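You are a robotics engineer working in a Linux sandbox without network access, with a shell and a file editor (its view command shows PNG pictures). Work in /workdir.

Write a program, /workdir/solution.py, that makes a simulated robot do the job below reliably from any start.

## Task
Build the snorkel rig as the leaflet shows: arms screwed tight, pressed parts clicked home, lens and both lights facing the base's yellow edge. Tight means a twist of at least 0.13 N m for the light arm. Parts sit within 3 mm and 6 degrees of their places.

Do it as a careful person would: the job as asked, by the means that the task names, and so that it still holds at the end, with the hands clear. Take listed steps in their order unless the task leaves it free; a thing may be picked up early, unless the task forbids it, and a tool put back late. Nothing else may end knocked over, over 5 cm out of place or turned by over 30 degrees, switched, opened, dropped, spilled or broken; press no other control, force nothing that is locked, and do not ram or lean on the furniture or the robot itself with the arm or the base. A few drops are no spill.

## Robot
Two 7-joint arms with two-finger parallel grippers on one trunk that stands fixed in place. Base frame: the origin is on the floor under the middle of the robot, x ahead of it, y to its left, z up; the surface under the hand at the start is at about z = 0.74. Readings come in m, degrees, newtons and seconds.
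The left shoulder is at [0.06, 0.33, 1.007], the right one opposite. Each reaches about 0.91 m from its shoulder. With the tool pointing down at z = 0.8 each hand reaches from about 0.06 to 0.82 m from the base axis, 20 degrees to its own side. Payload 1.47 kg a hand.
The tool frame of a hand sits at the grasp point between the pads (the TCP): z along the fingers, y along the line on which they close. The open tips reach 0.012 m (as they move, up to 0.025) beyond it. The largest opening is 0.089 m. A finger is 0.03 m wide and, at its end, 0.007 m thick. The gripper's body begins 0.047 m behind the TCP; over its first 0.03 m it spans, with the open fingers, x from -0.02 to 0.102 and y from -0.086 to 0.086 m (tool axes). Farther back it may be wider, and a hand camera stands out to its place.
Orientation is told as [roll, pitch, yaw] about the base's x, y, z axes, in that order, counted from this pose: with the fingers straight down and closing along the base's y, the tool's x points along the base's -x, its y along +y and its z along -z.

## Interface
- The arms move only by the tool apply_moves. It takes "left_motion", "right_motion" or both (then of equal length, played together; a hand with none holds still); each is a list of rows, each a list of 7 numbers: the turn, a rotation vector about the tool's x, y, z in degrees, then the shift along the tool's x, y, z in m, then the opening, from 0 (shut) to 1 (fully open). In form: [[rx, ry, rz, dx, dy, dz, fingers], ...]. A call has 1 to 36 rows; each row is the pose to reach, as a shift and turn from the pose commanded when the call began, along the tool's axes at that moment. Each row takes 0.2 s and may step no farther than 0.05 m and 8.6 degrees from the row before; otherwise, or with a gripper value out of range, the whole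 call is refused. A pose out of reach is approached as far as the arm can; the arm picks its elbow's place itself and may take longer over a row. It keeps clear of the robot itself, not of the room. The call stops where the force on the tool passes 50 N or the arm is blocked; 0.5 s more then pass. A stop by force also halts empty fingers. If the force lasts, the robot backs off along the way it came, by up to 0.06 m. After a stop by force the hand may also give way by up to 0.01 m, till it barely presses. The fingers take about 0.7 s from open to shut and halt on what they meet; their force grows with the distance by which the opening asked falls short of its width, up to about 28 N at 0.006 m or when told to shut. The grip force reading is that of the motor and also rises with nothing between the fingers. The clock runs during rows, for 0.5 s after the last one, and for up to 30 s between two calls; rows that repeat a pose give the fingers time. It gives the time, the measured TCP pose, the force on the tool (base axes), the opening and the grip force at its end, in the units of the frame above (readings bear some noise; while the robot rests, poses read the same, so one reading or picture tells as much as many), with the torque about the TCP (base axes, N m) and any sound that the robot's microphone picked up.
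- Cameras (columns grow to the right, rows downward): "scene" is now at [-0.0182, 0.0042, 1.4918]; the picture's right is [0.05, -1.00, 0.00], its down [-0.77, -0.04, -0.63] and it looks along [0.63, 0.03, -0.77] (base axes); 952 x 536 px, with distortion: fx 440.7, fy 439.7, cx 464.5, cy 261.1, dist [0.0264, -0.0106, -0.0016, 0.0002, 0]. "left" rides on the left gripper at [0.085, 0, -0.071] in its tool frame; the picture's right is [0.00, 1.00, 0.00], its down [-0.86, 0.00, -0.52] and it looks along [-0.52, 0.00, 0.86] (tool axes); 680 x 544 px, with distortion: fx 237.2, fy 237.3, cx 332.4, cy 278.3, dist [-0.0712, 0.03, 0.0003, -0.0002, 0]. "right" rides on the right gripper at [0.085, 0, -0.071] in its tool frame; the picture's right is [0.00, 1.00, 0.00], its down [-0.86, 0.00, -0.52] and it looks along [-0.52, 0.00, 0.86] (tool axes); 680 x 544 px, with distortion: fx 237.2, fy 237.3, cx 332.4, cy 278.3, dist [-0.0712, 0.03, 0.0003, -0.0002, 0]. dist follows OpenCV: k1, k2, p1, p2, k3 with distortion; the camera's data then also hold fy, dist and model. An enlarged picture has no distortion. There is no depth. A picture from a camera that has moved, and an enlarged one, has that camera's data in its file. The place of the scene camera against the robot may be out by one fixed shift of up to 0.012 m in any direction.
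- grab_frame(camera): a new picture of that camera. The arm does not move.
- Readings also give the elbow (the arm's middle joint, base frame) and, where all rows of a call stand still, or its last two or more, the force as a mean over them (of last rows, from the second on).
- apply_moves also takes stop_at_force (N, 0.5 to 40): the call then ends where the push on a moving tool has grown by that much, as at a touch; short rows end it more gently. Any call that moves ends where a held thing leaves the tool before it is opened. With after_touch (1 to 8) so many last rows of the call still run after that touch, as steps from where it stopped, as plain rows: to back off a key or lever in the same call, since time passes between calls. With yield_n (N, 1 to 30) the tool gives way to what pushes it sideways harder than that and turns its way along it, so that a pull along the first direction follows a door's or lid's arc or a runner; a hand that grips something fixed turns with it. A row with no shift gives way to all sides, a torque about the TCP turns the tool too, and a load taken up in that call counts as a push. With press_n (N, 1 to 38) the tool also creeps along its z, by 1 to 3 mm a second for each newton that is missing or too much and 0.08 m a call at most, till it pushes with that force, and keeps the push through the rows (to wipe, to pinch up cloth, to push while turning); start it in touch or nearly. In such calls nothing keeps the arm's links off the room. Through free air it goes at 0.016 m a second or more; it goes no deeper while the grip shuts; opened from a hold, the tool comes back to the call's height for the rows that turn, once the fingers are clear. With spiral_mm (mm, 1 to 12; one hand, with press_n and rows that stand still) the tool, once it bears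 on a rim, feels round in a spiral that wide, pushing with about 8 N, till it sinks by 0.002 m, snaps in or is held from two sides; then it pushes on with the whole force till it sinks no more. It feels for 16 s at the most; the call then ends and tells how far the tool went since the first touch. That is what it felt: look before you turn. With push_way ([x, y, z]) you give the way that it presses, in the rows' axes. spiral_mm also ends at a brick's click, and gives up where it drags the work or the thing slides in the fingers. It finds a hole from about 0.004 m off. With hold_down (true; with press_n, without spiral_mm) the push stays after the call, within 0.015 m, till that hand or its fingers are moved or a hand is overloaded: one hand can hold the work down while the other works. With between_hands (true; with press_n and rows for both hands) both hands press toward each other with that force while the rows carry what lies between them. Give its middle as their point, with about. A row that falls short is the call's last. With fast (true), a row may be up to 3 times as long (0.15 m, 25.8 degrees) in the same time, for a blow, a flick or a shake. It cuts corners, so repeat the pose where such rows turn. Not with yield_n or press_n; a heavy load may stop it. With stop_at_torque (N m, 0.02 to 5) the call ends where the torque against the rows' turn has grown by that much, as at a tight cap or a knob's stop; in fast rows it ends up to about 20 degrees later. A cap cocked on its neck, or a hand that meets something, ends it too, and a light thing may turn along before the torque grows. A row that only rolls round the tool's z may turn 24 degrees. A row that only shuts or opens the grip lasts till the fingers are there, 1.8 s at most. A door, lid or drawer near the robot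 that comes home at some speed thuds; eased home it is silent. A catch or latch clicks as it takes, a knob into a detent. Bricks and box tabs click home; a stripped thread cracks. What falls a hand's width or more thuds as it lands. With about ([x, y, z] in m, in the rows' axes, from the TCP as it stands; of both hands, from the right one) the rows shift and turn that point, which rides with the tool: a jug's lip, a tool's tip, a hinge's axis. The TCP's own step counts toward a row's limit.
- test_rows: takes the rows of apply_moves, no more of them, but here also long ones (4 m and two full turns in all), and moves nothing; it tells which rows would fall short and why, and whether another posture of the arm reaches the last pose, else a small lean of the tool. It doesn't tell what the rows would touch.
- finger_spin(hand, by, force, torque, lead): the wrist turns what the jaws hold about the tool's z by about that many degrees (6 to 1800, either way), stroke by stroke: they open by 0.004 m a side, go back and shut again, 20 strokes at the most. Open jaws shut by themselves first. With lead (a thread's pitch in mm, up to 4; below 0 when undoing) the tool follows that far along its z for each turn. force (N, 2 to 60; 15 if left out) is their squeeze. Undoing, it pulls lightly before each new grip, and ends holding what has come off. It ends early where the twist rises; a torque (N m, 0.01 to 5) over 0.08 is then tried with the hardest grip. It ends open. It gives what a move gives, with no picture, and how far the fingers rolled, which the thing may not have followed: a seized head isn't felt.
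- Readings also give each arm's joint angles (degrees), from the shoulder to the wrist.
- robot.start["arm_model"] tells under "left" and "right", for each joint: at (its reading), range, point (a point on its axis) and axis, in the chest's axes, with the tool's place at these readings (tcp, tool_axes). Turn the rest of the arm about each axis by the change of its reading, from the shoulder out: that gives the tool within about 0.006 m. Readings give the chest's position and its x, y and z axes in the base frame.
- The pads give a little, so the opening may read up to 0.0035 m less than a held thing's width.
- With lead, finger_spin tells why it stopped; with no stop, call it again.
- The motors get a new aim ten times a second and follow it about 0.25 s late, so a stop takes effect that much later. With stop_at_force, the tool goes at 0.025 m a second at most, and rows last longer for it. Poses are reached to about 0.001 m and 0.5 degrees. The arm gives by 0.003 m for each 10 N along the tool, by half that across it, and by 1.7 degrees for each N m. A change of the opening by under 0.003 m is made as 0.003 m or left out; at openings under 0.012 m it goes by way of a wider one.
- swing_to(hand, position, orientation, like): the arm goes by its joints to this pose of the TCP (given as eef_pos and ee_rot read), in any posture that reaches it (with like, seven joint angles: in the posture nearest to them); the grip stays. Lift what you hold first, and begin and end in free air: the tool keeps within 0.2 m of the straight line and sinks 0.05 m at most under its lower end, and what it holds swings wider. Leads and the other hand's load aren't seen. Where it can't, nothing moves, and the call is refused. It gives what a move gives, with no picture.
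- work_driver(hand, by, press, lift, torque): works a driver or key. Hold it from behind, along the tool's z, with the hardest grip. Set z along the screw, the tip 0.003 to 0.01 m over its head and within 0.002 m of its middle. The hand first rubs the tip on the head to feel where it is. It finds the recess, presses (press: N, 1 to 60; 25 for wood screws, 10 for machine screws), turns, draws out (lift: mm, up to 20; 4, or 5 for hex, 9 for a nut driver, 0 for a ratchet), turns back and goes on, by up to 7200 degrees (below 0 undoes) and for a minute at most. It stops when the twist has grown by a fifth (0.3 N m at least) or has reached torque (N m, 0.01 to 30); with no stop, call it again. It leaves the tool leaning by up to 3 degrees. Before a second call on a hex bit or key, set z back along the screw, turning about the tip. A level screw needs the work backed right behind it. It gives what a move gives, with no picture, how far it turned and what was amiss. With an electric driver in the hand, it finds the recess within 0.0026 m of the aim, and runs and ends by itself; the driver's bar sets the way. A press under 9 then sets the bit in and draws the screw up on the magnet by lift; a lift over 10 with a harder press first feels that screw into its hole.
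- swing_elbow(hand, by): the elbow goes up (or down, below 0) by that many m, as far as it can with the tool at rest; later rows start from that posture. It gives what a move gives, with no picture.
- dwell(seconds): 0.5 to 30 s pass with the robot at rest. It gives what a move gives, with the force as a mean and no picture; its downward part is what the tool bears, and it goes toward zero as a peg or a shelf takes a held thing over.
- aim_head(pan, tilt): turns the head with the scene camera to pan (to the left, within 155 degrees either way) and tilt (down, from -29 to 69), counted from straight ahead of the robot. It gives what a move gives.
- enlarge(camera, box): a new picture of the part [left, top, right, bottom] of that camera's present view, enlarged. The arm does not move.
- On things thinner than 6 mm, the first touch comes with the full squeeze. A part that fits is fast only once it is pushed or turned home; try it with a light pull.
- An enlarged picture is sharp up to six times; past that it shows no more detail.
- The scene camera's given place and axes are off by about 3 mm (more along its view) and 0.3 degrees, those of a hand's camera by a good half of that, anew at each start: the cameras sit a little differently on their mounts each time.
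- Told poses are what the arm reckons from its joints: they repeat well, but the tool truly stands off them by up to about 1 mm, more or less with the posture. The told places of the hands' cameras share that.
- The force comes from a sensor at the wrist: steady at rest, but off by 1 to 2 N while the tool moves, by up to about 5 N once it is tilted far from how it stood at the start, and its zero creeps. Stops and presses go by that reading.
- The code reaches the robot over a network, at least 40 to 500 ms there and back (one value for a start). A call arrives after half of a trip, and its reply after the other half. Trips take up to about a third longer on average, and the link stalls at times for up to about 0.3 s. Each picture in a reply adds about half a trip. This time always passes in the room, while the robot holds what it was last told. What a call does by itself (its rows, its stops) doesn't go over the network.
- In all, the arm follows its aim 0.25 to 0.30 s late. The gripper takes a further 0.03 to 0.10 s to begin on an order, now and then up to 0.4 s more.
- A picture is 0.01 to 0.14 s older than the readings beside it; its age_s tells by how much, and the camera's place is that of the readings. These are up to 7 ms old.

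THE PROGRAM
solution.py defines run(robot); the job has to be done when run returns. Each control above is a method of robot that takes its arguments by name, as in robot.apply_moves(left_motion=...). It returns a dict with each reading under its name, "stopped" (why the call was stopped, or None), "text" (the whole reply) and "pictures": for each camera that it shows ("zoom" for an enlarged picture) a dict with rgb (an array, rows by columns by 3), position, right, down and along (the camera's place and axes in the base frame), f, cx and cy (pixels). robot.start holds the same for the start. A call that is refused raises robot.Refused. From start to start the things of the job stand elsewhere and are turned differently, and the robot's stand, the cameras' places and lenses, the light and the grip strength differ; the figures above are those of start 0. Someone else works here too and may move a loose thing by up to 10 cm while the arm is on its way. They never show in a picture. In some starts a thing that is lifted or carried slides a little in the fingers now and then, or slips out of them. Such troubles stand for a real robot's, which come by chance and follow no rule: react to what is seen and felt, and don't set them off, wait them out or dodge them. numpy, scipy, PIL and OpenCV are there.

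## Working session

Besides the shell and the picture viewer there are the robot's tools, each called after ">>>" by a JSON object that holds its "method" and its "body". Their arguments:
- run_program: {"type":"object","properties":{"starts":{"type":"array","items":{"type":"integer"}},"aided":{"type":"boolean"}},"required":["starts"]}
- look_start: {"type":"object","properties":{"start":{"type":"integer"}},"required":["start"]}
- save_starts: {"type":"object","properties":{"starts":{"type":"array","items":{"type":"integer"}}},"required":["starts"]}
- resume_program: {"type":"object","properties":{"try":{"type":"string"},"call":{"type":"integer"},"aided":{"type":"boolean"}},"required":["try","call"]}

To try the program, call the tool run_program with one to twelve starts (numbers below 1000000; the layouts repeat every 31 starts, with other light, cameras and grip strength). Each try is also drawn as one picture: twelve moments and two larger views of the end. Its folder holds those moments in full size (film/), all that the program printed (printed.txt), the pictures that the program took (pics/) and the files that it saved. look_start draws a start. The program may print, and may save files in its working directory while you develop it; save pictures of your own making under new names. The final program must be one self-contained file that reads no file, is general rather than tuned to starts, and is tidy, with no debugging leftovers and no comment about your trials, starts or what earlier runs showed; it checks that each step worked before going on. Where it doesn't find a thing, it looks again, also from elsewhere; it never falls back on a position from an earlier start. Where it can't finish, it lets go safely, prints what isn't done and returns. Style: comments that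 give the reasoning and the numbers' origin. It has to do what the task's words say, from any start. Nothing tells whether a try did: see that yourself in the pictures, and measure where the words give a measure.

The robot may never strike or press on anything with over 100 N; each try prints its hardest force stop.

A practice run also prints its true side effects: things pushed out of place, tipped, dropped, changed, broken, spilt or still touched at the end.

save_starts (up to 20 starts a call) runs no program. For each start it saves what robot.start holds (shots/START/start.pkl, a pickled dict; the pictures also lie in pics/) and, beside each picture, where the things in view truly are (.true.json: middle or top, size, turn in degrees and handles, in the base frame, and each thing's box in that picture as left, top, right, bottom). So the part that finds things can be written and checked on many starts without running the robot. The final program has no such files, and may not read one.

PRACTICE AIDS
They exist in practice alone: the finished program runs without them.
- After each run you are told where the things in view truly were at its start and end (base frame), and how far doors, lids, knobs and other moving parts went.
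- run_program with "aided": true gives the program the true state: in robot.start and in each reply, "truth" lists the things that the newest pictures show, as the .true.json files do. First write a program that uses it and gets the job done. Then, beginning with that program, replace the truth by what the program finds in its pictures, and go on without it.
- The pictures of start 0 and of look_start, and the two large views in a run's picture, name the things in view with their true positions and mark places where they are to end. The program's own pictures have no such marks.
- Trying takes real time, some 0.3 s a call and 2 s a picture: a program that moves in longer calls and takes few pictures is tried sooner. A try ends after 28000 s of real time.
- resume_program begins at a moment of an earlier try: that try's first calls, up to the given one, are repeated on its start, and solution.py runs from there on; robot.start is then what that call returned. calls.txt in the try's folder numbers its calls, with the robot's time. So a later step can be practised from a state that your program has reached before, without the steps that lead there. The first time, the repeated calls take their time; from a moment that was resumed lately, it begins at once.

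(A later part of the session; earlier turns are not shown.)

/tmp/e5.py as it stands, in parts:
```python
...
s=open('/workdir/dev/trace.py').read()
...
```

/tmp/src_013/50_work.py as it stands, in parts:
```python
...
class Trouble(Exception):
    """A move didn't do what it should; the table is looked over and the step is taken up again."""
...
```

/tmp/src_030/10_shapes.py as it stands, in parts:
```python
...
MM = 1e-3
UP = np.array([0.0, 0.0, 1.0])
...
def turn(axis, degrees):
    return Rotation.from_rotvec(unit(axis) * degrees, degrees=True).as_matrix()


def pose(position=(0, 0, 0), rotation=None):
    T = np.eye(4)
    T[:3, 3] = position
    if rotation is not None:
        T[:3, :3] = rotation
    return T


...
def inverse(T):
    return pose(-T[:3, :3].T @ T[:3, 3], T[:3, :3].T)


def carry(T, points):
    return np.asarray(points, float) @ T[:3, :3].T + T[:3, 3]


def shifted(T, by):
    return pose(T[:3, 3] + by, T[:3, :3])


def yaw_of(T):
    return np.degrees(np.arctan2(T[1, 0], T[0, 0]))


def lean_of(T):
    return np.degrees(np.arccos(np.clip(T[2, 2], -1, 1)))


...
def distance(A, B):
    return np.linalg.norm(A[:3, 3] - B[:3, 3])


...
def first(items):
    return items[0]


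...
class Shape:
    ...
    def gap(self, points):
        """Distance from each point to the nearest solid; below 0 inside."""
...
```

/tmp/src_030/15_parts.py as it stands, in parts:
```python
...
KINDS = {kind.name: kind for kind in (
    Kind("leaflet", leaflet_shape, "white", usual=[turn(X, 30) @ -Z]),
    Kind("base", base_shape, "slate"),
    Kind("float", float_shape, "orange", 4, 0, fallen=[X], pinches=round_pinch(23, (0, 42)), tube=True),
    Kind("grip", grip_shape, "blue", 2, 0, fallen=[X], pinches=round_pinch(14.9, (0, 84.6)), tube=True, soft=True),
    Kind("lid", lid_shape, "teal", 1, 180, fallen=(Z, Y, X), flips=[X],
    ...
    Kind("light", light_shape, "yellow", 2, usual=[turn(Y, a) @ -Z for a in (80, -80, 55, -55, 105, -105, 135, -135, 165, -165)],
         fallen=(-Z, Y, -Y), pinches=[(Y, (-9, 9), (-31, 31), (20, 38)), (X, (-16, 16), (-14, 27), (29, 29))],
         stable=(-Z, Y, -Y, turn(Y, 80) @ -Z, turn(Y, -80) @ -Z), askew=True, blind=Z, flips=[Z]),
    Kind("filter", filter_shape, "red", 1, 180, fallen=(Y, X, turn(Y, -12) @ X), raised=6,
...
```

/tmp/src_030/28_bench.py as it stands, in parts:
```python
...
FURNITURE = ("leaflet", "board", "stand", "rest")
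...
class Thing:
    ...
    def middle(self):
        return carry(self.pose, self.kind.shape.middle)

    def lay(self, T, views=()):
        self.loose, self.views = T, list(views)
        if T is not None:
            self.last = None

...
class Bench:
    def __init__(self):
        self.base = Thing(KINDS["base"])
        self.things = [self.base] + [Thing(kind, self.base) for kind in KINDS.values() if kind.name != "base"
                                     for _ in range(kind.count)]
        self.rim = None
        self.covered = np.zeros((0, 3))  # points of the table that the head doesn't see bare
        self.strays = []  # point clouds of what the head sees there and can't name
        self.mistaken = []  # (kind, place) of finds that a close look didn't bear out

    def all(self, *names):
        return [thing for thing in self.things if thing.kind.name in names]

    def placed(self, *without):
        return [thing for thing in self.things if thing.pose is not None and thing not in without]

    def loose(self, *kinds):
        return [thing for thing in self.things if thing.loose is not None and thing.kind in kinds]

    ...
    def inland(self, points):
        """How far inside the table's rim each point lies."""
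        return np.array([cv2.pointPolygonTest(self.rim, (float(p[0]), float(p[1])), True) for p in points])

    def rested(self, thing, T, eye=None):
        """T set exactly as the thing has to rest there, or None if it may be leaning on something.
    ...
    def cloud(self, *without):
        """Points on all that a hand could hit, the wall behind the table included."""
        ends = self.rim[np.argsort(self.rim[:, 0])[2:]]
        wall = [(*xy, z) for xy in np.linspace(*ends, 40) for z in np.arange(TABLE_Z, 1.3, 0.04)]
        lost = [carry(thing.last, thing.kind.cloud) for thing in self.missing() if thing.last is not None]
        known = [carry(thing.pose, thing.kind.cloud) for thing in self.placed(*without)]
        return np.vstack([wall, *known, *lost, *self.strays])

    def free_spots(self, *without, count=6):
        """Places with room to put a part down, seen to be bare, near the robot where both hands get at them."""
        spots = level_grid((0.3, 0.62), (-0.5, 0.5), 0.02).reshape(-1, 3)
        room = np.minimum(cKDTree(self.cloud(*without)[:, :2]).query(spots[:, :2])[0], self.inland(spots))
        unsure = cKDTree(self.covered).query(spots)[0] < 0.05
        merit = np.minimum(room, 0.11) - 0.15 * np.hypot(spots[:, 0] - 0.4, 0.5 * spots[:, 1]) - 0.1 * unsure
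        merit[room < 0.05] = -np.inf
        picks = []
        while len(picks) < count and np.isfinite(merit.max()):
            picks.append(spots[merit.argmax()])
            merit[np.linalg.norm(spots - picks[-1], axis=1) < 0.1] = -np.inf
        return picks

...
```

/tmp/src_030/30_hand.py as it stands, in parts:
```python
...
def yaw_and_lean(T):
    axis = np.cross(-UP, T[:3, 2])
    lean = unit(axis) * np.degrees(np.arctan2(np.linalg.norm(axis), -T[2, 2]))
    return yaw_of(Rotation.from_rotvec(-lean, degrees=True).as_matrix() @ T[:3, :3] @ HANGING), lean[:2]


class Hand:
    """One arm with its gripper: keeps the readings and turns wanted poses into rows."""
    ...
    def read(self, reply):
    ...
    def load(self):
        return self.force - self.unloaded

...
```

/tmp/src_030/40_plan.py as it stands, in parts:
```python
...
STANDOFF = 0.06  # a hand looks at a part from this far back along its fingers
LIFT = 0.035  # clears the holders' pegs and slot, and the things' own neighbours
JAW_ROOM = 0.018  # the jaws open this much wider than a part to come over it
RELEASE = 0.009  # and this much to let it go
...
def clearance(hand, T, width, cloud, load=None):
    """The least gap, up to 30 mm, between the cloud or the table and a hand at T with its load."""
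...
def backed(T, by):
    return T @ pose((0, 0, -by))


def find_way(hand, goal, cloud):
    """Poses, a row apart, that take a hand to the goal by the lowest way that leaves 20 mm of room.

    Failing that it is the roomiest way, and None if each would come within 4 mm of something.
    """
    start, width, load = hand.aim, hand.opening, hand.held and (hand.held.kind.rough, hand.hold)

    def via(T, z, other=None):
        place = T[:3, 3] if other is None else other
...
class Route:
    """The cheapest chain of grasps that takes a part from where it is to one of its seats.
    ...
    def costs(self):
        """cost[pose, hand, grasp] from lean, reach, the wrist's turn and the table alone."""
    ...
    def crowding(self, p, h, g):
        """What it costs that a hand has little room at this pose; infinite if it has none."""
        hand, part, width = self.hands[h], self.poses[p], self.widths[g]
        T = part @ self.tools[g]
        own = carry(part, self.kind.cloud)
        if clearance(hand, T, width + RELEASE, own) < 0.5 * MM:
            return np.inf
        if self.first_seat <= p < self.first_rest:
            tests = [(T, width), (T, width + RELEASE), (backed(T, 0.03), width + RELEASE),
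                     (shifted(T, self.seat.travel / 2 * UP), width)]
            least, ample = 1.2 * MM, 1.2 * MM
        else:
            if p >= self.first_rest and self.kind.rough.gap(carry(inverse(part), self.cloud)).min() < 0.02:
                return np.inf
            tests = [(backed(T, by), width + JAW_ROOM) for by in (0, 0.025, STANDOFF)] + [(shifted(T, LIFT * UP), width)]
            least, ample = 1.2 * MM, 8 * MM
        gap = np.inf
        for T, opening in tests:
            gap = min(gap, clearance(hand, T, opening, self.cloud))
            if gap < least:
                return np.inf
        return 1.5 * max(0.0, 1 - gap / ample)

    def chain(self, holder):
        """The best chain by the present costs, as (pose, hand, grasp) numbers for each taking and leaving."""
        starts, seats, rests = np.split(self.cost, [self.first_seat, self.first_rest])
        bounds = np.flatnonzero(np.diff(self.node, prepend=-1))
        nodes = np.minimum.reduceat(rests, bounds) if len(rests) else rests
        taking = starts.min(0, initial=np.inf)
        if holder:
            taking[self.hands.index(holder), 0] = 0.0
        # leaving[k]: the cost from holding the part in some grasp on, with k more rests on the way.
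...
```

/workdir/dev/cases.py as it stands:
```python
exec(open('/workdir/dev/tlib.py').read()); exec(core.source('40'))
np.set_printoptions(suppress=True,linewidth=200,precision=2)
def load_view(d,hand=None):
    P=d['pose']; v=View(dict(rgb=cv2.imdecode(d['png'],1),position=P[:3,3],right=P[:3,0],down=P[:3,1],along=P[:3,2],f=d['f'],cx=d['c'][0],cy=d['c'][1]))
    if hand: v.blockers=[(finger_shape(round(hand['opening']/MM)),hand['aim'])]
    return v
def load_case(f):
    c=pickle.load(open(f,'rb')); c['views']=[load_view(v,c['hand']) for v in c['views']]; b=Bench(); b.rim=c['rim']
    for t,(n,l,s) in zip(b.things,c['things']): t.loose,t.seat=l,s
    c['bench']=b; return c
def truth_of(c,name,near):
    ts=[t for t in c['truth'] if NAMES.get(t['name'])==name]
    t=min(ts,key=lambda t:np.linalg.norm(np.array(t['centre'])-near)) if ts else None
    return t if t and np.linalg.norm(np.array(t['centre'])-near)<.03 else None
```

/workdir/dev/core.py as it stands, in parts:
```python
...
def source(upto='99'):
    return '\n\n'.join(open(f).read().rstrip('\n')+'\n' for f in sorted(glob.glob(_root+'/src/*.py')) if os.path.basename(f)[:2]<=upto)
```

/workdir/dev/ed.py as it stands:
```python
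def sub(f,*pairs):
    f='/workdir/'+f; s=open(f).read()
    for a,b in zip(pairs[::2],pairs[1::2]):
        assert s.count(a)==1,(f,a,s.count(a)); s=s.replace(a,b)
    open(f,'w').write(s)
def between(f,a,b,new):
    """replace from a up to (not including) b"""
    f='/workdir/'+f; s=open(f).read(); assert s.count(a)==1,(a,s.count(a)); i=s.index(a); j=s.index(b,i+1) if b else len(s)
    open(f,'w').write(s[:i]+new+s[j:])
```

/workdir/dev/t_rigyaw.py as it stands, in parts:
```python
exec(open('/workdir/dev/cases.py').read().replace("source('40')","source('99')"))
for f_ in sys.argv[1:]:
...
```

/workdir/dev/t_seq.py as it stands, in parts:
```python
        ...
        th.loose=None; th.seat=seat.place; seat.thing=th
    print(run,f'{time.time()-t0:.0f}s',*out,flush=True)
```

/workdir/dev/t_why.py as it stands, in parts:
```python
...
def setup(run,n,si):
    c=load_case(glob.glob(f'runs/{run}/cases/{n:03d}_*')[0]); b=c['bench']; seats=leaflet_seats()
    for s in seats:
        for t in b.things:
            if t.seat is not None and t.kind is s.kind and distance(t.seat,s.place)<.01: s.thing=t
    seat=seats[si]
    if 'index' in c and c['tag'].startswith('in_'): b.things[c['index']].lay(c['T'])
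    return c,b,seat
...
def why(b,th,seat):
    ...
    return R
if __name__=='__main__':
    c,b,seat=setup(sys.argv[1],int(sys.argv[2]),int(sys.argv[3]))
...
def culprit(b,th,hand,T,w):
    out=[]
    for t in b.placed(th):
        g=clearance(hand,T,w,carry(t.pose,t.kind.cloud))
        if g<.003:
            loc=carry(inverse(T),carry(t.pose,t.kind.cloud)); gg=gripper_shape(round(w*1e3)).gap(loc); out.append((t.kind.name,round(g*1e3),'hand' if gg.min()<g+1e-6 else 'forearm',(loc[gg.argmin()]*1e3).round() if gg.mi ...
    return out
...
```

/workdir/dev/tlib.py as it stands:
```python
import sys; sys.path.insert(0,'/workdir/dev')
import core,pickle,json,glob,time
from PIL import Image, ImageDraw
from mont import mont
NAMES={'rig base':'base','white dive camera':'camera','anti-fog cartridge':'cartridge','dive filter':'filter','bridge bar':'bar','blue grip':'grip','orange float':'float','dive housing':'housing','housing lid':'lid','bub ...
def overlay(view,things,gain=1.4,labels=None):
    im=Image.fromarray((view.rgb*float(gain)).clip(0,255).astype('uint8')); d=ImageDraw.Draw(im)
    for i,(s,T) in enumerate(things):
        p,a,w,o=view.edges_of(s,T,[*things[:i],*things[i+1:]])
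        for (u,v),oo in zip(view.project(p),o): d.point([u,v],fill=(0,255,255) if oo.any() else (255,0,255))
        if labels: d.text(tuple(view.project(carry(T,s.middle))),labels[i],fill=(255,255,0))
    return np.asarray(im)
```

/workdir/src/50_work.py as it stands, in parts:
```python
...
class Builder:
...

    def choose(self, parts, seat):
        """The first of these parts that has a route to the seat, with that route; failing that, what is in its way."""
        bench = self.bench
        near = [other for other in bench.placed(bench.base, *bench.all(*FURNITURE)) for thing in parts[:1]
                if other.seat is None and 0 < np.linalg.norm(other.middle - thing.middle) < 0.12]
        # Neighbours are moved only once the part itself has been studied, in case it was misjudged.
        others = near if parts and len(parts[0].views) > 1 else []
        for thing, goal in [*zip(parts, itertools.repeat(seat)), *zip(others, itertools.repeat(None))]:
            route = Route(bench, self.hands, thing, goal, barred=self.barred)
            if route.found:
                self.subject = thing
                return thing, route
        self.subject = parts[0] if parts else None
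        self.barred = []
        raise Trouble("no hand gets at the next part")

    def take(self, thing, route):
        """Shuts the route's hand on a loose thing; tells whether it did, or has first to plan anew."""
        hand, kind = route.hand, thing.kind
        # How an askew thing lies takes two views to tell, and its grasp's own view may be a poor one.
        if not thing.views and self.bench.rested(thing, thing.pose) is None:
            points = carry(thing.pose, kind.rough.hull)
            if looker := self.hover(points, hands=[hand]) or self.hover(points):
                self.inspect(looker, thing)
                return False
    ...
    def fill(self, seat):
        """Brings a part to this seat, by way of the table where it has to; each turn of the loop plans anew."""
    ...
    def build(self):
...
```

```bash
cd /workdir; ls runs/030_start100/cases | sed -n 55,62p; cat > /tmp/t100.py <<'E'
exec(open('/workdir/dev/t_why.py').read().replace("if __name__=='__main__':","if 0:"))
c,b,seat=setup('030_start100',61,13)
th=b.things[c['index']]
R=why(b,th,None)
print({t.kind.name:(t.middle*1e3).round().tolist() for t in b.placed() if t.kind.name in('base','leaflet','board','arm')},yaw_of(b.base.pose))
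c0=R.costs()[:R.first_seat]; seen=set()
for p,h,g in zip(*np.nonzero(np.isfinite(c0))):
    T=R.poses[p]@R.tools[g]; y,l=yaw_and_lean(T); key=(h,round(y),*l.round(),round(R.widths[g]*1e3))
    if key not in seen: seen.add(key); print(key,culprit(b,th,hands[h],T,R.widths[g]+JAW_ROOM),culprit(b,th,hands[h],backed(T,.06),R.widths[g]+JAW_ROOM))
E
python3 /tmp/t100.py 2>&1 | cut -c1-260 | head -50
```

```text
064_in_float.pkl
065_in_float.pkl
066_in_float.pkl
067_in_float.pkl
068_in_float.pkl
069_in_float.pkl
070_in_float.pkl
071_in_float.pkl
float [938.4 335.4 741.5] 1.3s NONE
 finite by reach [40  0]
   0 46 8 165 [-13. -48.] 4.5 [-15.1 -11.6 -15.1   1.7] 3.4
   0 46 8 165 [-13. -48.] 4.5 [-15.1 -11.6 -15.1   1.7] 3.4
   0 46 8 165 [-13. -48.] 4.5 [-15.1 -11.6 -15.1   1.7] 3.4
   0 46 8 165 [-13. -48.] 4.5 [-15.1 -11.6 -15.1   1.7] 3.4
   0 46 6 165 [-13. -48.] 4.5 [-12.3 -11.6 -16.    2.8] 3.9
   0 46 6 165 [-13. -48.] 4.5 [-12.3 -11.6 -16.    2.8] 3.9
   0 46 6 165 [-13. -48.] 4.5 [-12.3 -11.6 -16.    2.8] 3.9
   0 46 6 165 [-13. -48.] 4.5 [-12.3 -11.6 -16.    2.8] 3.9
   0 46 12 165 [-13. -48.] 4.5 [-17.9 -11.6 -14.8   0.8] 3.3
   0 46 12 165 [-13. -48.] 4.5 [-17.9 -11.6 -14.8   0.8] 3.3
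   0 46 12 165 [-13. -48.] 4.5 [-17.9 -11.6 -14.8   0.8] 3.3
   0 46 12 165 [-13. -48.] 4.5 [-17.9 -11.6 -14.8   0.8] 3.3
{'base': [614.0, 159.0, 797.0], 'leaflet': [907.0, 48.0, 850.0], 'board': [673.0, 388.0, 746.0], 'arm': [748.0, 354.0, 809.0]} -101.49570456742568
(np.int64(0), 180, np.float64(-0.0), np.float64(-50.0), 46) [('base', -29, 'forearm', ''), ('leaflet', -7, 'hand', array([ -4.,  76., -82.])), ('grip', -20, 'forearm', ''), ('arm', -12, 'forearm', ''), ('arm', -17, 'hand', array([ -40.,  -16., -185.])), ('bar'
(np.int64(0), -165, np.float64(13.0), np.float64(-48.0), 46) [('base', -47, 'forearm', ''), ('leaflet', -13, 'hand', array([ -45.,   42., -103.])), ('grip', -35, 'forearm', ''), ('arm', -8, 'forearm', ''), ('bar', -43, 'forearm', '')] [('base', -21, 'forearm',
(np.int64(0), 165, np.float64(-13.0), np.float64(-48.0), 46) [('arm', -9, 'forearm', ''), ('arm', -12, 'forearm', '')] [('arm', -4, 'hand', array([ -55.,  -37., -129.])), ('arm', -16, 'hand', array([ -40.,   32., -119.]))]
```

```bash
cd /workdir; cat > dev/synth.py <<'E'
# synthetic layouts mixed from the surveyed ones
exec(open('/workdir/dev/cases.py').read())
import os
if os.path.exists('/tmp/pool.pkl'): POOL=pickle.load(open('/tmp/pool.pkl','rb'))
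else:
    POOL=[]
    for r in open('/tmp/layouts').read().split():
        c=pickle.load(open(f'/workdir/runs/{r}/cases/001_survey.pkl','rb')); POOL.append((c['rim'],[(n,l) for n,l,s in c['things']]))
    pickle.dump(POOL,open('/tmp/pool.pkl','wb'))
GROUPS=[('base',),('board','arm'),('stand','filter'),('rest','bar')]
def synth(seed):
    rng=np.random.default_rng(seed)
    while True:
        b=Bench(); rim,L=POOL[rng.integers(len(POOL))]; b.rim=rim; b.all('leaflet')[0].lay(dict(L)['leaflet']); ok=True
        def free(ths):
            oth=[t for t in b.placed(*ths)]
            for t in ths:
                P=carry(t.pose,t.kind.rough.hull)
                if b.inland(P[::5]).min()<.02: return False
                if oth and cKDTree(np.vstack([carry(o.pose,o.kind.cloud)[:,:2] for o in oth])).query(carry(t.pose,t.kind.cloud)[:,:2])[0].min()<.022: return False
            return True
        groups=[(b.all(*g),g) for g in GROUPS]+[([t],(t.kind.name,)) for t in b.things if not any(t.kind.name in g for g in GROUPS) and t.kind.name!='leaflet']
        for ths,g in groups:
            for _ in range(60):
                _,L=POOL[rng.integers(len(POOL))]; src=[(n,l) for n,l in L if n in g]
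                if len(g)==1: src=[src[rng.integers(len(src))]]
                if any(l is None and n!='rest' for n,l in src): continue
                c=[l for n,l in src if l is not None][0][:3,3]; yaw=rng.uniform(-180,180) if len(g)==1 and g[0]!='cartridge' else rng.uniform(-8,8)
                M=pose(c+np.r_[rng.normal(0,.012,2),0],turn(UP,yaw))@pose(-c)
                for t,(n,l) in zip(ths,src): assert t.kind.name==n; t.lay(None if l is None else M@l)
                if free([t for t in ths if t.pose is not None]): break
            else: ok=False; break
        if ok:
            for t in b.placed():
                if t.kind.name not in FURNITURE and (T:=b.rested(t,t.pose)) is not None: t.lay(T)
            return b
E
python3 - <<'E'
exec(open('/workdir/dev/synth.py').read())
t0=time.time(); b=synth(0); print(time.time()-t0,{t.kind.name:(t.middle*1e3).round().tolist() for t in b.placed()})
# least gaps in real layouts
g=[]
for rim,L in POOL:
    C=[(n,carry(l,KINDS[n].cloud)[:,:2]) for n,l in L if l is not None and n not in('arm','filter','rest')]
    g.append(sorted(round(1e3*cKDTree(a).query(c)[0].min()) for i,(n,a) in enumerate(C) for m,c in C[:i])[:3])
print(g)
import cProfile,pstats
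class Fake:
    def __init__(s,d): s.start=d
r=Fake(pickle.load(open('/workdir/shots/0/start.pkl','rb'))); hands=[Hand(r,'left'),Hand(r,'right')]
print({k.name:len(k.grasps) for k in KINDS.values()})
b=load_case('/workdir/runs/029_start79/cases/001_survey.pkl')['bench']
p=cProfile.Profile(); p.enable()
for t in b.all('float'): t0=time.time(); R=Route(b,hands,t,None); print(R.cost.shape,R.checked.sum(),time.time()-t0)
p.disable(); pstats.Stats(p).sort_stats('cumtime').print_stats(8)
E
```

```text
0.12405681610107422 {'base': [450.0, -42.0, 797.0], 'leaflet': [897.0, -84.0, 845.0], 'float': [868.0, 278.0, 761.0], 'grip': [768.0, 479.0, 782.0], 'lid': [490.0, -215.0, 753.0], 'cartridge': [678.0, -289.0, 766.0], 'level': [399.0, -383.0, 748.0], 'light': [801.0, 260.0, 755.0], 'filter': [617.0, -350.0, 780.0], 'board': [648.0, 236.0, 746.0], 'stand': [607.0, -346.0, 748.0], 'rest': [679.0, -75.0, 747.0], 'arm': [716.0, 282.0, 809.0], 'bar': [700.0, -113.0, 765.0], 'camera': [761.0, -392.0, 766.0], 'housing': [389.0, -249.0, 761.0]}
[[0, 22, 30], [0, 8, 12], [24, 24, 24], [0, 44, 49], [0, 24, 31], [0, 27, 30], [0, 28, 42], [1, 10, 24], [0, 0, 8], [0, 3, 37], [13, 26, 28], [1, 26, 31], [1, 23, 24], [4, 24, 34], [25, 32, 33], [0, 28, 28], [0, 15, 36], [21, 24, 26], [19, 39, 41], [0, 20, 22], [2, 25, 25], [21, 26, 30], [2, 24, 25], [0, 26, 29], [30, 46, 48], [0, 1, 28], [0, 46, 46], [0, 2, 28], [10, 22, 31]]
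{'leaflet': 0, 'base': 0, 'float': 392, 'grip': 400, 'lid': 996, 'cartridge': 964, 'level': 328, 'light': 846, 'filter': 1456, 'board': 0, 'stand': 0, 'rest': 0, 'arm': 392, 'bar': 1212, 'camera': 1004, 'housing': 1460}
(336, 2, 392) 11 0.3600931167602539
(336, 2, 392) 2 0.1099250316619873
(336, 2, 392) 2 0.12392950057983398
(336, 2, 392) 5 0.16614842414855957
         149745 function calls in 0.760 seconds

   Ordered by: cumulative time
   List reduced from 208 to 8 due to restriction <8>

   ncalls  tottime  percall  cumtime  percall filename:lineno(function)
        4    0.011    0.003    0.759    0.190 <string>:1719(__init__)
        4    0.000    0.000    0.371    0.093 <string>:1831(solve)
       20    0.001    0.000    0.325    0.016 <string>:1776(crowding)
        4    0.042    0.011    0.313    0.078 <string>:1745(costs)
      100    0.036    0.000    0.313    0.003 <string>:1637(clearance)
     6284    0.240    0.000    0.240    0.000 {method 'reduce' of 'numpy.ufunc' objects}
       24    0.052    0.002    0.233    0.010 <string>:1464(effort)
      190    0.047    0.000    0.176    0.001 <string>:193(gap)
```

```bash
cd /workdir; cat > /tmp/e4.py <<'E'
exec(open('/workdir/dev/ed.py').read())
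sub('src/15_parts.py','''         fallen=(-Z, Y, -Y), pinches=[(Y, (-9, 9), (-31, 31), (20, 38)), (X, (-16, 16), (-14, 27), (29, 29))],
''','''         pinches=[(Y, (-9, 9), (-31, 31), (20, 38)), (X, (-16, 16), (-14, 27), (29, 29)), (Z, (0, 0), (-9, 9), (0, 45))],
''','''         stable=(-Z, Y, -Y, turn(Y, 80) @ -Z, turn(Y, -80) @ -Z), askew=True''','''         fallen=(-Z, Y, -Y), stable=(-Z, Y, -Y, turn(Y, 80) @ -Z, turn(Y, -80) @ -Z), askew=True''')
sub('src/40_plan.py','''def find_way(''','''def room_to_take(hand, T, width, cloud):
    """The gaps that a hand leaves as it comes to a grasp and lifts the part, one by one."""
    for by in (0, 0.025, STANDOFF):
        yield clearance(hand, backed(T, by), width + JAW_ROOM, cloud)
    yield clearance(hand, shifted(T, LIFT * UP), width, cloud)


def find_way(''')
between('src/40_plan.py','''        if self.first_seat <= p < self.first_rest:
            tests''','    def chain(','''        if self.first_seat <= p < self.first_rest:
            tests = [(T, width), (T, width + RELEASE), (backed(T, 0.03), width + RELEASE),
                     (shifted(T, self.seat.travel / 2 * UP), width)]
            return np.inf if any(clearance(hand, *test, self.cloud) < 1.2 * MM for test in tests) else 0.0
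        if p >= self.first_rest and self.kind.rough.gap(carry(inverse(part), self.cloud)).min() < 0.02:
            return np.inf
        gaps = list(itertools.takewhile(lambda gap: gap > 1.2 * MM, room_to_take(hand, T, width, self.cloud)))
        return 1.5 * max(0.0, 1 - min(gaps) / (8 * MM)) if len(gaps) == 4 else np.inf

''')
between('src/50_work.py','    def choose(self, parts, seat):','    def take(self','''    def in_the_way(self, thing):
        """The loose parts that keep a hand from a thing, the worst first. They are to be put outside that arm's lane."""
        bench = self.bench
        others = [other for other in bench.loose(*KINDS.values()) if other is not thing and other.kind.grasps]
        route = Route(bench, self.hands, thing, None, barred=self.barred, cloud=bench.cloud(thing, *others))
        if not route.found:
            return []
        bench.lane = np.linspace(thing.middle, route.hand.shoulder, 30)
        room = {other: min(room_to_take(route.hand, route.start @ route.grasp, route.width, carry(other.pose, other.kind.cloud)))
                for other in others}
        return sorted((other for other in others if room[other] < 1.2 * MM), key=room.get)

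    def choose(self, parts, seat):
        """The first of these parts that has a route to the seat, with that route; failing that, what is in its way."""
        def options():
            yield from ((thing, seat) for thing in parts)
            # Others are moved only for a part that has been studied, in case it was misjudged.
            yield from ((other, None) for thing in parts if len(thing.views) > 1 for other in self.in_the_way(thing))

        for thing, goal in options():
            route = Route(self.bench, self.hands, thing, goal, barred=self.barred)
            if route.found:
                self.subject = thing
                return thing, route
        self.subject = min(parts, key=lambda thing: len(thing.views), default=None)
        self.barred = []
        raise Trouble("no hand gets at the next part")

''')
sub('src/28_bench.py','''        self.strays = []  #''','''        self.lane = np.zeros((0, 3))  # points over which an arm has to reach, and nothing is put down
        self.strays = []  #''',
'''        room = np.minimum(cKDTree(self.cloud(*without)[:, :2]).query(spots[:, :2])[0], self.inland(spots))
''','''        taken = np.vstack([self.cloud(*without), self.lane])
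        room = np.minimum(cKDTree(taken[:, :2]).query(spots[:, :2])[0], self.inland(spots))
''')
E
python3 /tmp/e4.py && dev/mk; cat > dev/t_logic.py <<'E'
# planning-only run of the Builder: t_logic.py real RUN... | t_logic.py SEED0 SEED1
exec(open('/workdir/dev/synth.py').read().replace("exec(open('/workdir/dev/cases.py').read())","exec(open('/workdir/dev/cases.py').read().replace(\"source('40')\",\"source('99')\"))"))
class Fake:
    def __init__(s): s.start=pickle.load(open('/workdir/shots/0/start.pkl','rb'))
def nm(t): return f'{t.kind.name}{(t.middle[:2]*1e3).round().astype(int)}'.replace(' ',',').replace(',,',',').replace('[,','[')
class Logic(Builder):
    def set_up(s): pass
    def park(s,*a): pass
    def survey(s): pass
    def study(s,t): t.views=[0,0]
    def lift(s,*a): pass
    def hunt(s,t,seat): raise Trouble('missing')
    def take(s,t,R):
        h=R.hand; s.was=nm(t); h.held,h.hold,h.width,h.firmness,h.sunk=t,inverse(R.grasp),R.width,R.firm,0; t.lay(None); s.aside=R.seat is None; s.skew=abs(R.firm-1.9*MM)<1e-9
        h.aim=R.start@R.grasp; return True
    def drive(s,*a): return False
    def put_down(s,h,P): s.log.append(('MOVE ' if s.aside else '')+('SKEW ' if s.skew else '')+(s.was if s.aside else h.held.kind.name)); h.held.lay(P); h.held=None
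    def mount(s,h,seat,end): h.held.seat,seat.thing,h.held=seat.place,h.held,None
    def persist(s,step,*a):
        t=Builder.persist(s,step,*a)
        if t: s.log.append(f'FAIL({step.__name__}) {t!r}'[:60]+(f' {nm(s.subject)} y{yaw_of(s.subject.pose):.0f} l{lean_of(s.subject.pose):.0f}' if s.subject and s.subject.pose is not None else ''))
        return t
ATTEMPTS=4
import io
def go(b,tag):
    B=Logic(Fake()); B.bench=b; B.log=[]; t0=time.time()
    with contextlib.redirect_stdout(io.StringIO()): B.build()
    print(tag,f'{time.time()-t0:.0f}s',*B.log,flush=True); return B
if __name__=='__main__':
    if sys.argv[1]=='real':
        for r in sys.argv[2:]:
            r,_,n=r.partition(':'); go(load_case(glob.glob(f'/workdir/runs/{r}/cases/{int(n or 1):03d}_*')[0])['bench'],r)
    elif sys.argv[1]=='seeds':
        for seed in sys.argv[2:]: go(synth(int(seed)),seed)
    else:
        for seed in range(int(sys.argv[1]),int(sys.argv[2])): go(synth(seed),seed)
E
export OMP_NUM_THREADS=1 OPENBLAS_NUM_THREADS=1; (python3 dev/t_logic.py real 030_start20:2 & python3 dev/t_logic.py real 030_start100:2 029_start79:2; wait)
```

```text
030_start20 33s light
030_start100 55s FAIL(stage) Trouble('no hand gets at the next part') float[947,357] y-0 l0 float FAIL(fill) Trouble('no hand gets at the next part') float[947,357] y-0 l0
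029_start79 70s housing MOVE light[676,101] light
```

```bash
cd /workdir; python3 - <<'E'
exec(open('/workdir/dev/ed.py').read())
sub('dev/t_logic.py',"    def drive(s,*a)","""    def fill(s,seat):
        for t in s.bench.all(seat.kind.name):
            if t.seat is not None and distance(t.seat,seat.place)<.01: seat.thing=t
        return Builder.fill(s,seat)
    def drive(s,*a)""")
E
export OMP_NUM_THREADS=1 OPENBLAS_NUM_THREADS=1; (python3 dev/t_logic.py real 030_start100:61 & python3 dev/t_logic.py real 029_start69:60; wait); (python3 dev/t_logic.py 0 60 > /tmp/syn_a.txt 2>&1 &) ; (python3 dev/t_logic.py 60 120 > /tmp/syn_b.txt 2>&1 &)
```

```text
030_start100 39s MOVE arm[748,354] MOVE arm[749,425] MOVE float[938,335] float lightTraceback (most recent call last):
  File "/workdir/dev/t_logic.py", line 36, in <module>
    r,_,n=r.partition(':'); go(load_case(glob.glob(f'/workdir/runs/{r}/cases/{int(n or 1):03d}_*')[0])['bench'],r)
                                         ~~~~~~~~~~~~~~~~~~~~~~~~~~~~~~~~~~~~~~~~~~~~~~~~~~~~~~~~~^^^
IndexError: list index out of range
```

```bash
cd /workdir; W=150 dev/nd 030_start21 030_start22 030_start23 030_start24 030_start25 030_start26 030_start27 030_start28 030_start29 030_start30 | grep -v "SEEK far ..s #1$" | cut -c1-150
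```

```text
## 030_start21
20c14 SEEK far 12s bar:0.58 #1
153c77 HEADING d[1.8 -0.2 0 ]r[0 0 -1.4] [0.65 0.65] 
419c238 SLID hold bar w10.0 d[-2.8 0 1.7]r[0.2 0 0.1] [0.64 0.83] #53
651c321 LOW second look [0.51 0.51 0.64 0.65 0.44 0.55 0.44 0.55 0.41 0.64 0.42 0.61] #72
657c324 HEADING d[0.9 1.3 0 ]r[0 0 1.7] [0.68 0.68] 
802c366 SLID hold float w46.0 d[-2.5 0.1 1.7]r[0.1 0 0 ] [0.79 0.91] #82
1063c499 SLID hold light w62.0 d[1.6 -1 2.6]r[-0.3 0 0.2] [0.64 0.83] #116
1076c508 PECK
1182c573 END cpu254
## 030_start22
22c14 SEEK far 14s filter:0.61 rest:0.00 #1
903c399 LOW inspect level r d[15.1 8.7 14.8]r[-10.5 139.9 0.8] 0.55 n1 #91
912c403 TROUBLE the jaws missed the level
916c409 SEEK far 0s level:0.86 [738.5 -307.9 740 ]y-0.0l0.0 moved56 #92
1075c510 END cpu204
## 030_start23
22c14 SEEK far 20s rest:0.00 #1
196c106 LOW inspect lid r d[5.5 -5.2 -0.2]r[0.4 -0.2 69 ] 0.33 n1 #22
211c110 TROUBLE the jaws missed the lid
215c116 SEEK far 0s lid:0.87 [382.3 -58.4 740 ]y24.2l0.0 moved88 #23
215c116 HEADING d[0 0 0]r[0 0 0] [0.54 0.54] 
1100c519 END cpu222
## 030_start24
20c14 SEEK far 20s bar:0.60 #1
161c90 slip camera
164c96 SEEK far 2s camera:0.69 [567 -475.6 740 ]y-140.9l0.0 #18
219c124 STUCK
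223c130 SLID hold camera w30.1 d[0 0 5.6]r[-0.1 0 -0.2] [0.47 0.79] #26
421c247 TROUBLE no hand gets at the next part
441c257 TROUBLE no hand gets at the next part
452c263 SEEK far 5s bar:0.37 kept #60
474c270 TROUBLE no hand gets at the next part
494c279 TROUBLE no hand gets at the next part
519c288 TROUBLE no hand gets at the next part
530c294 SEEK far 5s bar:0.38 kept #67
555c302 TROUBLE no hand gets at the next part
582c311 TROUBLE no hand gets at the next part
653c338 SLID hold bar w9.6 d[-7.3 0 -0.4]r[-0.3 31.7 0.6] [0.66 0.89] #76
758c381 HEADING d[-0.4 1.4 -0.1]r[0 0 -1.1] [0.59 0.59] 
1279c595 SLID hold light w62.1 d[3.5 -0.1 5.8]r[-0.4 0 -0.4] [0.38 0.94] #137
1337c630 SLID hold light w62.1 d[0.1 -0.1 3.3]r[0.1 0.1 0.2] [0.66 0.95] #147
1410c667 END cpu343
## 030_start25
228c115 STUCK
581c261 HEADING d[0.8 3.2 0.1]r[0 0 -1] [0.76 0.76] 
994c435 HEADING d[-1.1 2 0 ]r[0 0 1.3] [0.73 0.73] 
1086c487 END cpu190
## 030_start26
621c286 LOW mouth arm d[-0.1 -0.2 0 ]r[0 0 0] met0.43 #68
952c473 END cpu174
## 030_start27
819c370 LOW inspect float r [761.5 -326.8 740 ]y-180.0l0.0 d[-2.5 -3.2 0 ]r[0 0 0] 0.0 n1 #87
819c370 TROUBLE the float isn't where it was
824c376 SEEK far 0s float:0.92 [735.5 -249.1 740 ]y-0.0l0.1 #88
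1064c520 END cpu209
## 030_start28
1071c435 TROUBLE the light has moved
1133c463 PECK
1165c481 UNREACH right hand would fall short: row 20, 21, 22, 23 (row 20: the arm would meet the other arm; short by 0.011 m and 0.0 degrees; another 
1165c481 NOGO r [304 320 816]y-180l[0 -40] 3s q[-128 63 135 118 -42 110 50] at [320 -530 1100]y140l[0 0] 
1239c513 END cpu222
## 030_start29
84c36 slip housing
87c42 SEEK far 1s housing:0.68 [502.6 -187.2 740 ]y88.6l0.1 #6
87c42 HEADING d[0 0 0]r[0 0 0] [0.49 0.5 ] 
144c84 SEEK far 0s lid:0.89 [640.9 -246.4 740 ]y81.6l0.0 moved83 #15
144c84 HEADING d[0 0 0]r[0 0 0] [0.42 0.51] 
185c109 HEADING d[0 0 0]r[0 0 0] [0.5 0.53] 
225c134 HEADING d[0 0 0]r[0 0 0] [0.53 0.53] 
268c162 HEADING d[0 0 0]r[0 0 0] [0.53 0.53] 
321c191 HEADING d[0 0 0]r[0 0 0] [0.53 0.53] 
368c216 HEADING d[0 0 0]r[0 0 0] [0.51 0.52] 
414c241 HEADING d[0 0 0]r[0 0 0] [0.54 0.54] 
448c251 TROUBLE no hand gets at the next part
464c257 SEEK far 1s bar:0.84 [582.6 -5.4 751.3]y94.0l4.0 moved26 #57
464c257 HEADING d[0 0 0]r[0 0 0] [0.49 0.49] 
490c265 LOW inspect bar r [583 -5 741]y94.7l8.0 d[-1 -1.4 -8.7]r[-2.7 0.8 0.3] 0.6 n2 #59
504c269 TROUBLE no hand gets at the next part
520c275 SEEK far 1s bar:0.83 [582.6 -5.3 751.3]y94.0l4.0 moved25 #61
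520c275 HEADING d[0 0 0]r[0 0 0] [0.49 0.49] 
547c283 TROUBLE no hand gets at the next part
562c289 SEEK far 1s bar:0.83 [582.6 -5.3 751.3]y94.0l4.0 moved27 #64
562c289 HEADING d[0 0 0]r[0 0 0] [0.49 0.49] 
614c301 LOW inspect bar l [586.7 6 744.5]y-86.6l29.0 d[0.3 0.4 -3.1]r[-0.7 -8.7 -0.4] 0.62 n3 #67
632c304 LOW inspect bar l [586.3 7.7 745.4]y-86.4l28.3 d[-0.2 1.7 0.9]r[0.3 0.7 0.1] 0.6 n3 #68
648c308 TROUBLE the hand met something over the bar
651c310 HEADING d[0 0 0]r[0 0 0] [0.55 0.55] 
702c323 LOW inspect bar r [585.7 -4.1 743.5]y-86.0l21.3 d[-0.3 -0.2 -1 ]r[1.5 0.9 -0.1] 0.5 n3 #71
718c327 TROUBLE the hand met something over the bar
722c330 HEADING d[0 0 0]r[0 0 0] [0.54 0.54] 
832c367 LOW inspect bar r [353.2 -284 739.6]y-150.2l0.1 d[0.1 -0.5 -0.4]r[0 -0.1 -0.2] 0.52 n2 #79
999c415 HEADING d[0 0 0]r[0 0 0] [0.54 0.55] 
1168c464 HEADING d[0 0 0]r[0 0 0] [0.55 0.55] 
1219c489 HEADING d[0 0 0]r[0 0 0] [0.52 0.53] 
1260c514 HEADING d[0 0 0]r[0 0 0] [0.52 0.54] 
1307c539 HEADING d[0 0 0]r[0 0 0] [0.51 0.52] 
1416c605 HEADING d[0 0 0]r[0 0 0] [0.55 0.55] 
1531c659 END cpu517
## 030_start30
114c52 HEADING d[0 0 0]r[0 0 0] [0.5 0.6] 
136c64 slip cartridge
138c70 SEEK far 0s cartridge:0.93 [580.6 -407.5 740 ]y122.3l0.2 #11
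203c103 HEADING d[0 0 0]r[0 0 0] [0.52 0.59] 
241c125 HEADING d[0 0 0]r[0 0 0] [0.55 0.58] 
355c194 LOW mouth base d[-0.3 0 0 ]r[0 0 0] met0.44 #42
406c220 LOW mouth base d[0 -0.1 0 ]r[0 0 0] met0.44 #48
491c246 SLID hold bar w9.9 d[0.8 -0.3 -0.3]r[-0.1 -7.1 1.2] [0.48 0.72] #53
559c270 slip bar
563c276 SEEK far 1s bar:0.90 [382 110.1 740.7]y-122.7l2.5 #58
611c295 LOW inspect bar r d[10.3 -36.5 -1.7]r[-0.1 0.1 2.4] 0.48 n1 #62
626c300 TROUBLE the jaws missed the bar
630c306 SEEK far 1s bar:0.91 [374.7 60.1 740.7]y-126.3l2.2 moved50 #63
660c318 LOW inspect bar r [375.4 58.2 741.9]y-126.5l0.2 d[0.4 0.5 1.9]r[-0.2 0 0 ] 0.56 n3 #66
1262c562 HEADING d[2.3 0.5 0.1]r[0 0 1.6] [0.66 0.66] 
1315c591 END cpu306
```

```bash
cd /workdir; grep -n "===== bar" -m1 -A75 runs/030_start24/log.txt | grep -v "   apply\|=====" | cut -d- -f2- | cut -c1-170 | head -62
```

```text
[408s c243] ROUTE bar  5.4s r21(4.2)d3w10 r30(4.0)d3w10 l0(2.2)d6w28 l0(1.5)d6w28
[421s c246] go r [667 -65 858]y172l[0 0] 12s 
[421s c247] inspect bar r [777.  -44.9 747.8]y78.4l33.4 d[18.5  2.3 -5.6]r[ 6.3 23.3  1.2] 0.94 n1  #57
[421s c247] ROUTE bar  0.1s NONE
[421s c247] TROUBLE no hand gets at the next part
[426s c249] STUDY bar
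[431s c251] go r [685 -62 853]y172l[0 0] 5s 
[431s c252] inspect bar r [776.7 -45.  747.8]y78.3l33.7 d[-0.3 -0.1 -0.1]r[ 0.   0.3 -0.1] 0.95 n1  #58
[441s c256] go l [674  49 843]y-88l[-14 -27] 11s 
[441s c257] inspect bar l [776.9 -43.9 749.6]y78.3l35.8 d[0.4 1.1 1.6]r[-0.5  2.2 -0. ] 0.83 n2  #59
[441s c257] ROUTE bar  0.1s NONE
[441s c257] TROUBLE no hand gets at the next part
[452s c263] SEEK far 5s bar:0.37 kept #60
[452s c263] STUDY bar
[464s c265] go r [685 -61 854]y172l[0 0] 12s 
[464s c266] inspect bar r [777.5 -43.  748.7]y78.8l33.4 d[ 0.3  0.8 -0.6]r[ 0.9 -2.6  0.5] 0.95 n1  #61
[474s c269] go l [693  47 854]y-117l[-14 -27] 11s 
[474s c270] inspect bar l [777.5 -43.  748.7]y78.8l33.2 d[ 0.   0.1 -0.1]r[-0.4 -0.1 -0. ] 0.85 n2  #62
[474s c270] ROUTE bar  0.1s NONE
[474s c270] TROUBLE no hand gets at the next part
[479s c272] STUDY bar
[484s c274] go r [685 -60 854]y172l[0 0] 5s 
[484s c275] inspect bar r [776.3 -44.1 747.4]y78.6l33.6 d[-1.2 -1.2 -1.3]r[ 0.2  0.4 -0.2] 0.96 n1  #63
[494s c278] go l [692  46 852]y-118l[-14 -27] 9s 
[494s c279] inspect bar l [776.5 -42.5 750.3]y78.6l36.3 d[0.6 1.7 2.6]r[ 0.1  2.6 -0. ] 0.8 n2  #64
[494s c279] ROUTE bar  0.1s NONE
[494s c279] TROUBLE no hand gets at the next part
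[504s c281] STUDY bar
[509s c283] go r [685 -60 855]y172l[0 0] 5s 
[509s c284] inspect bar r [776.7 -45.9 747. ]y78.3l33.5 d[-0.1 -3.4 -3. ]r[-0.3 -2.8 -0.3] 0.95 n1  #65
[519s c287] go l [692  44 852]y-118l[-14 -27] 10s 
[519s c288] inspect bar l [777.  -44.1 749.4]y78.3l35.5 d[0.5 1.8 2.2]r[-0.3  2.1 -0. ] 0.83 n2  #66
[519s c288] ROUTE bar  0.1s NONE
[519s c288] TROUBLE no hand gets at the next part
[530s c294] SEEK far 5s bar:0.38 kept #67
[530s c294] STUDY bar
[541s c296] go r [685 -61 854]y172l[0 0] 11s 
[541s c297] inspect bar r [776.4 -45.6 747.2]y78.5l33.9 d[-0.8 -1.6 -2. ]r[ 0.6 -1.7  0.2] 0.95 n1  #68
[551s c299] swing r [-70 -32  23 122  12  88 -11] [-142   52  136  119  -34  101   40] 4s 
[555s c301] go l [692  45 852]y-118l[-14 -27] 14s 
[555s c302] inspect bar l [776.7 -44.  749.6]y78.5l36.0 d[0.5 1.7 2.2]r[-0.4  2.2 -0. ] 0.79 n2  #69
[555s c302] ROUTE bar  0.1s NONE
[555s c302] TROUBLE no hand gets at the next part
[565s c304] STUDY bar
[571s c306] go r [685 -61 854]y172l[0 0] 6s 
[571s c307] inspect bar r [777.4 -44.3 749.7]y78.5l33.8 d[ 0.4 -0.3  0.3]r[ 0.3 -2.3  0. ] 0.95 n1  #70
[582s c310] go l [693  46 855]y-117l[-14 -27] 11s 
[582s c311] inspect bar l [777.4 -44.9 748.5]y78.5l32.9 d[-0.2 -0.6 -1.1]r[-0.4 -0.8 -0. ] 0.91 n2  #71
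[582s c311] ROUTE bar  0.1s NONE
[582s c311] TROUBLE no hand gets at the next part
[589s c313] swing l [-63 -30  18 122   9  88  -7] [-142   52  136  119  -34  101   40] 3s 
[589s c314] STUDY bar
[595s c316] go r [685 -62 854]y172l[0 0] 5s 
[595s c317] inspect bar r [777.8 -44.5 750.4]y78.5l33.4 d[0.5 0.4 1.8]r[0.4 0.4 0.1] 0.95 n1  #72
[605s c321] go l [693  46 855]y-117l[-14 -27] 11s 
[605s c322] inspect bar l [777.7 -46.3 745.6]y78.5l30.3 d[-0.4 -1.6 -4.5]r[-1.1 -2.9 -0. ] 0.81 n2  #73
[605s c322] ROUTE bar  4.4s r20(4.6)d3w10 r50(5.0)d3w10 l0(2.2)d6w28 l0(1.5)d6w28
[627s c327] go r [767 -44 834]y169l[ -4 -19] 21s 
[627s c328] inspect bar r [777.9 -44.4 747.1]y78.6l27.5 d[-0.2  1.9  1.6]r[-0.3 -2.7  0.1] 0.78 n3  #74
[638s c331] inspect bar r  d[-1.2  0.3  0. ]r[ 1.   7.1 -0.2] 0.86 n3  #75
[644s c334] ROUTE bar held 2.9s r50(4.5)d3w10 l0(2.2)d6w28 l0(1.5)d6w28
[653s c337] go r [416 273 797]y-120l[ 43 -25] 9s 
```

```bash
cd /workdir; python3 dev/ov.py 030_start24 57,59,75,76 2; grep -n "def bar_shape" -A8 src/15_parts.py; grep -n "def rest_shape" -A6 src/15_parts.py; cat /tmp/syn_a.txt /tmp/syn_b.txt
```

```text
76:def bar_shape(s):
77-    s.box((-116, 116), (-14, 14), (0, 8), "steel", 0.7).rod(4.9, (8, 17), "steel", chamfer=0.8)
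78-    for x in (-100, 100):
79-        s.rod(5.9, (7.9, 8.05), None, (x, 0, 0))
80-
81-
82-def arm_shape(s):
83-    s.rod(13, (0, 15.5)).rod(7.87, (15.5, 103.1), "black").rod(5, (103.1, 114.2), "steel", chamfer=1.2)
84-
109:def rest_shape(s):
110-    s.box((-59, 59), (-11, 11), (0, 4), "wood")
111-    for x in (-65, 65):
112-        s.box((x - 6, x + 6), (-25, 25), (0, 14), "wood", 0.5)
113-
114-
115-def leaflet_shape(s):
```

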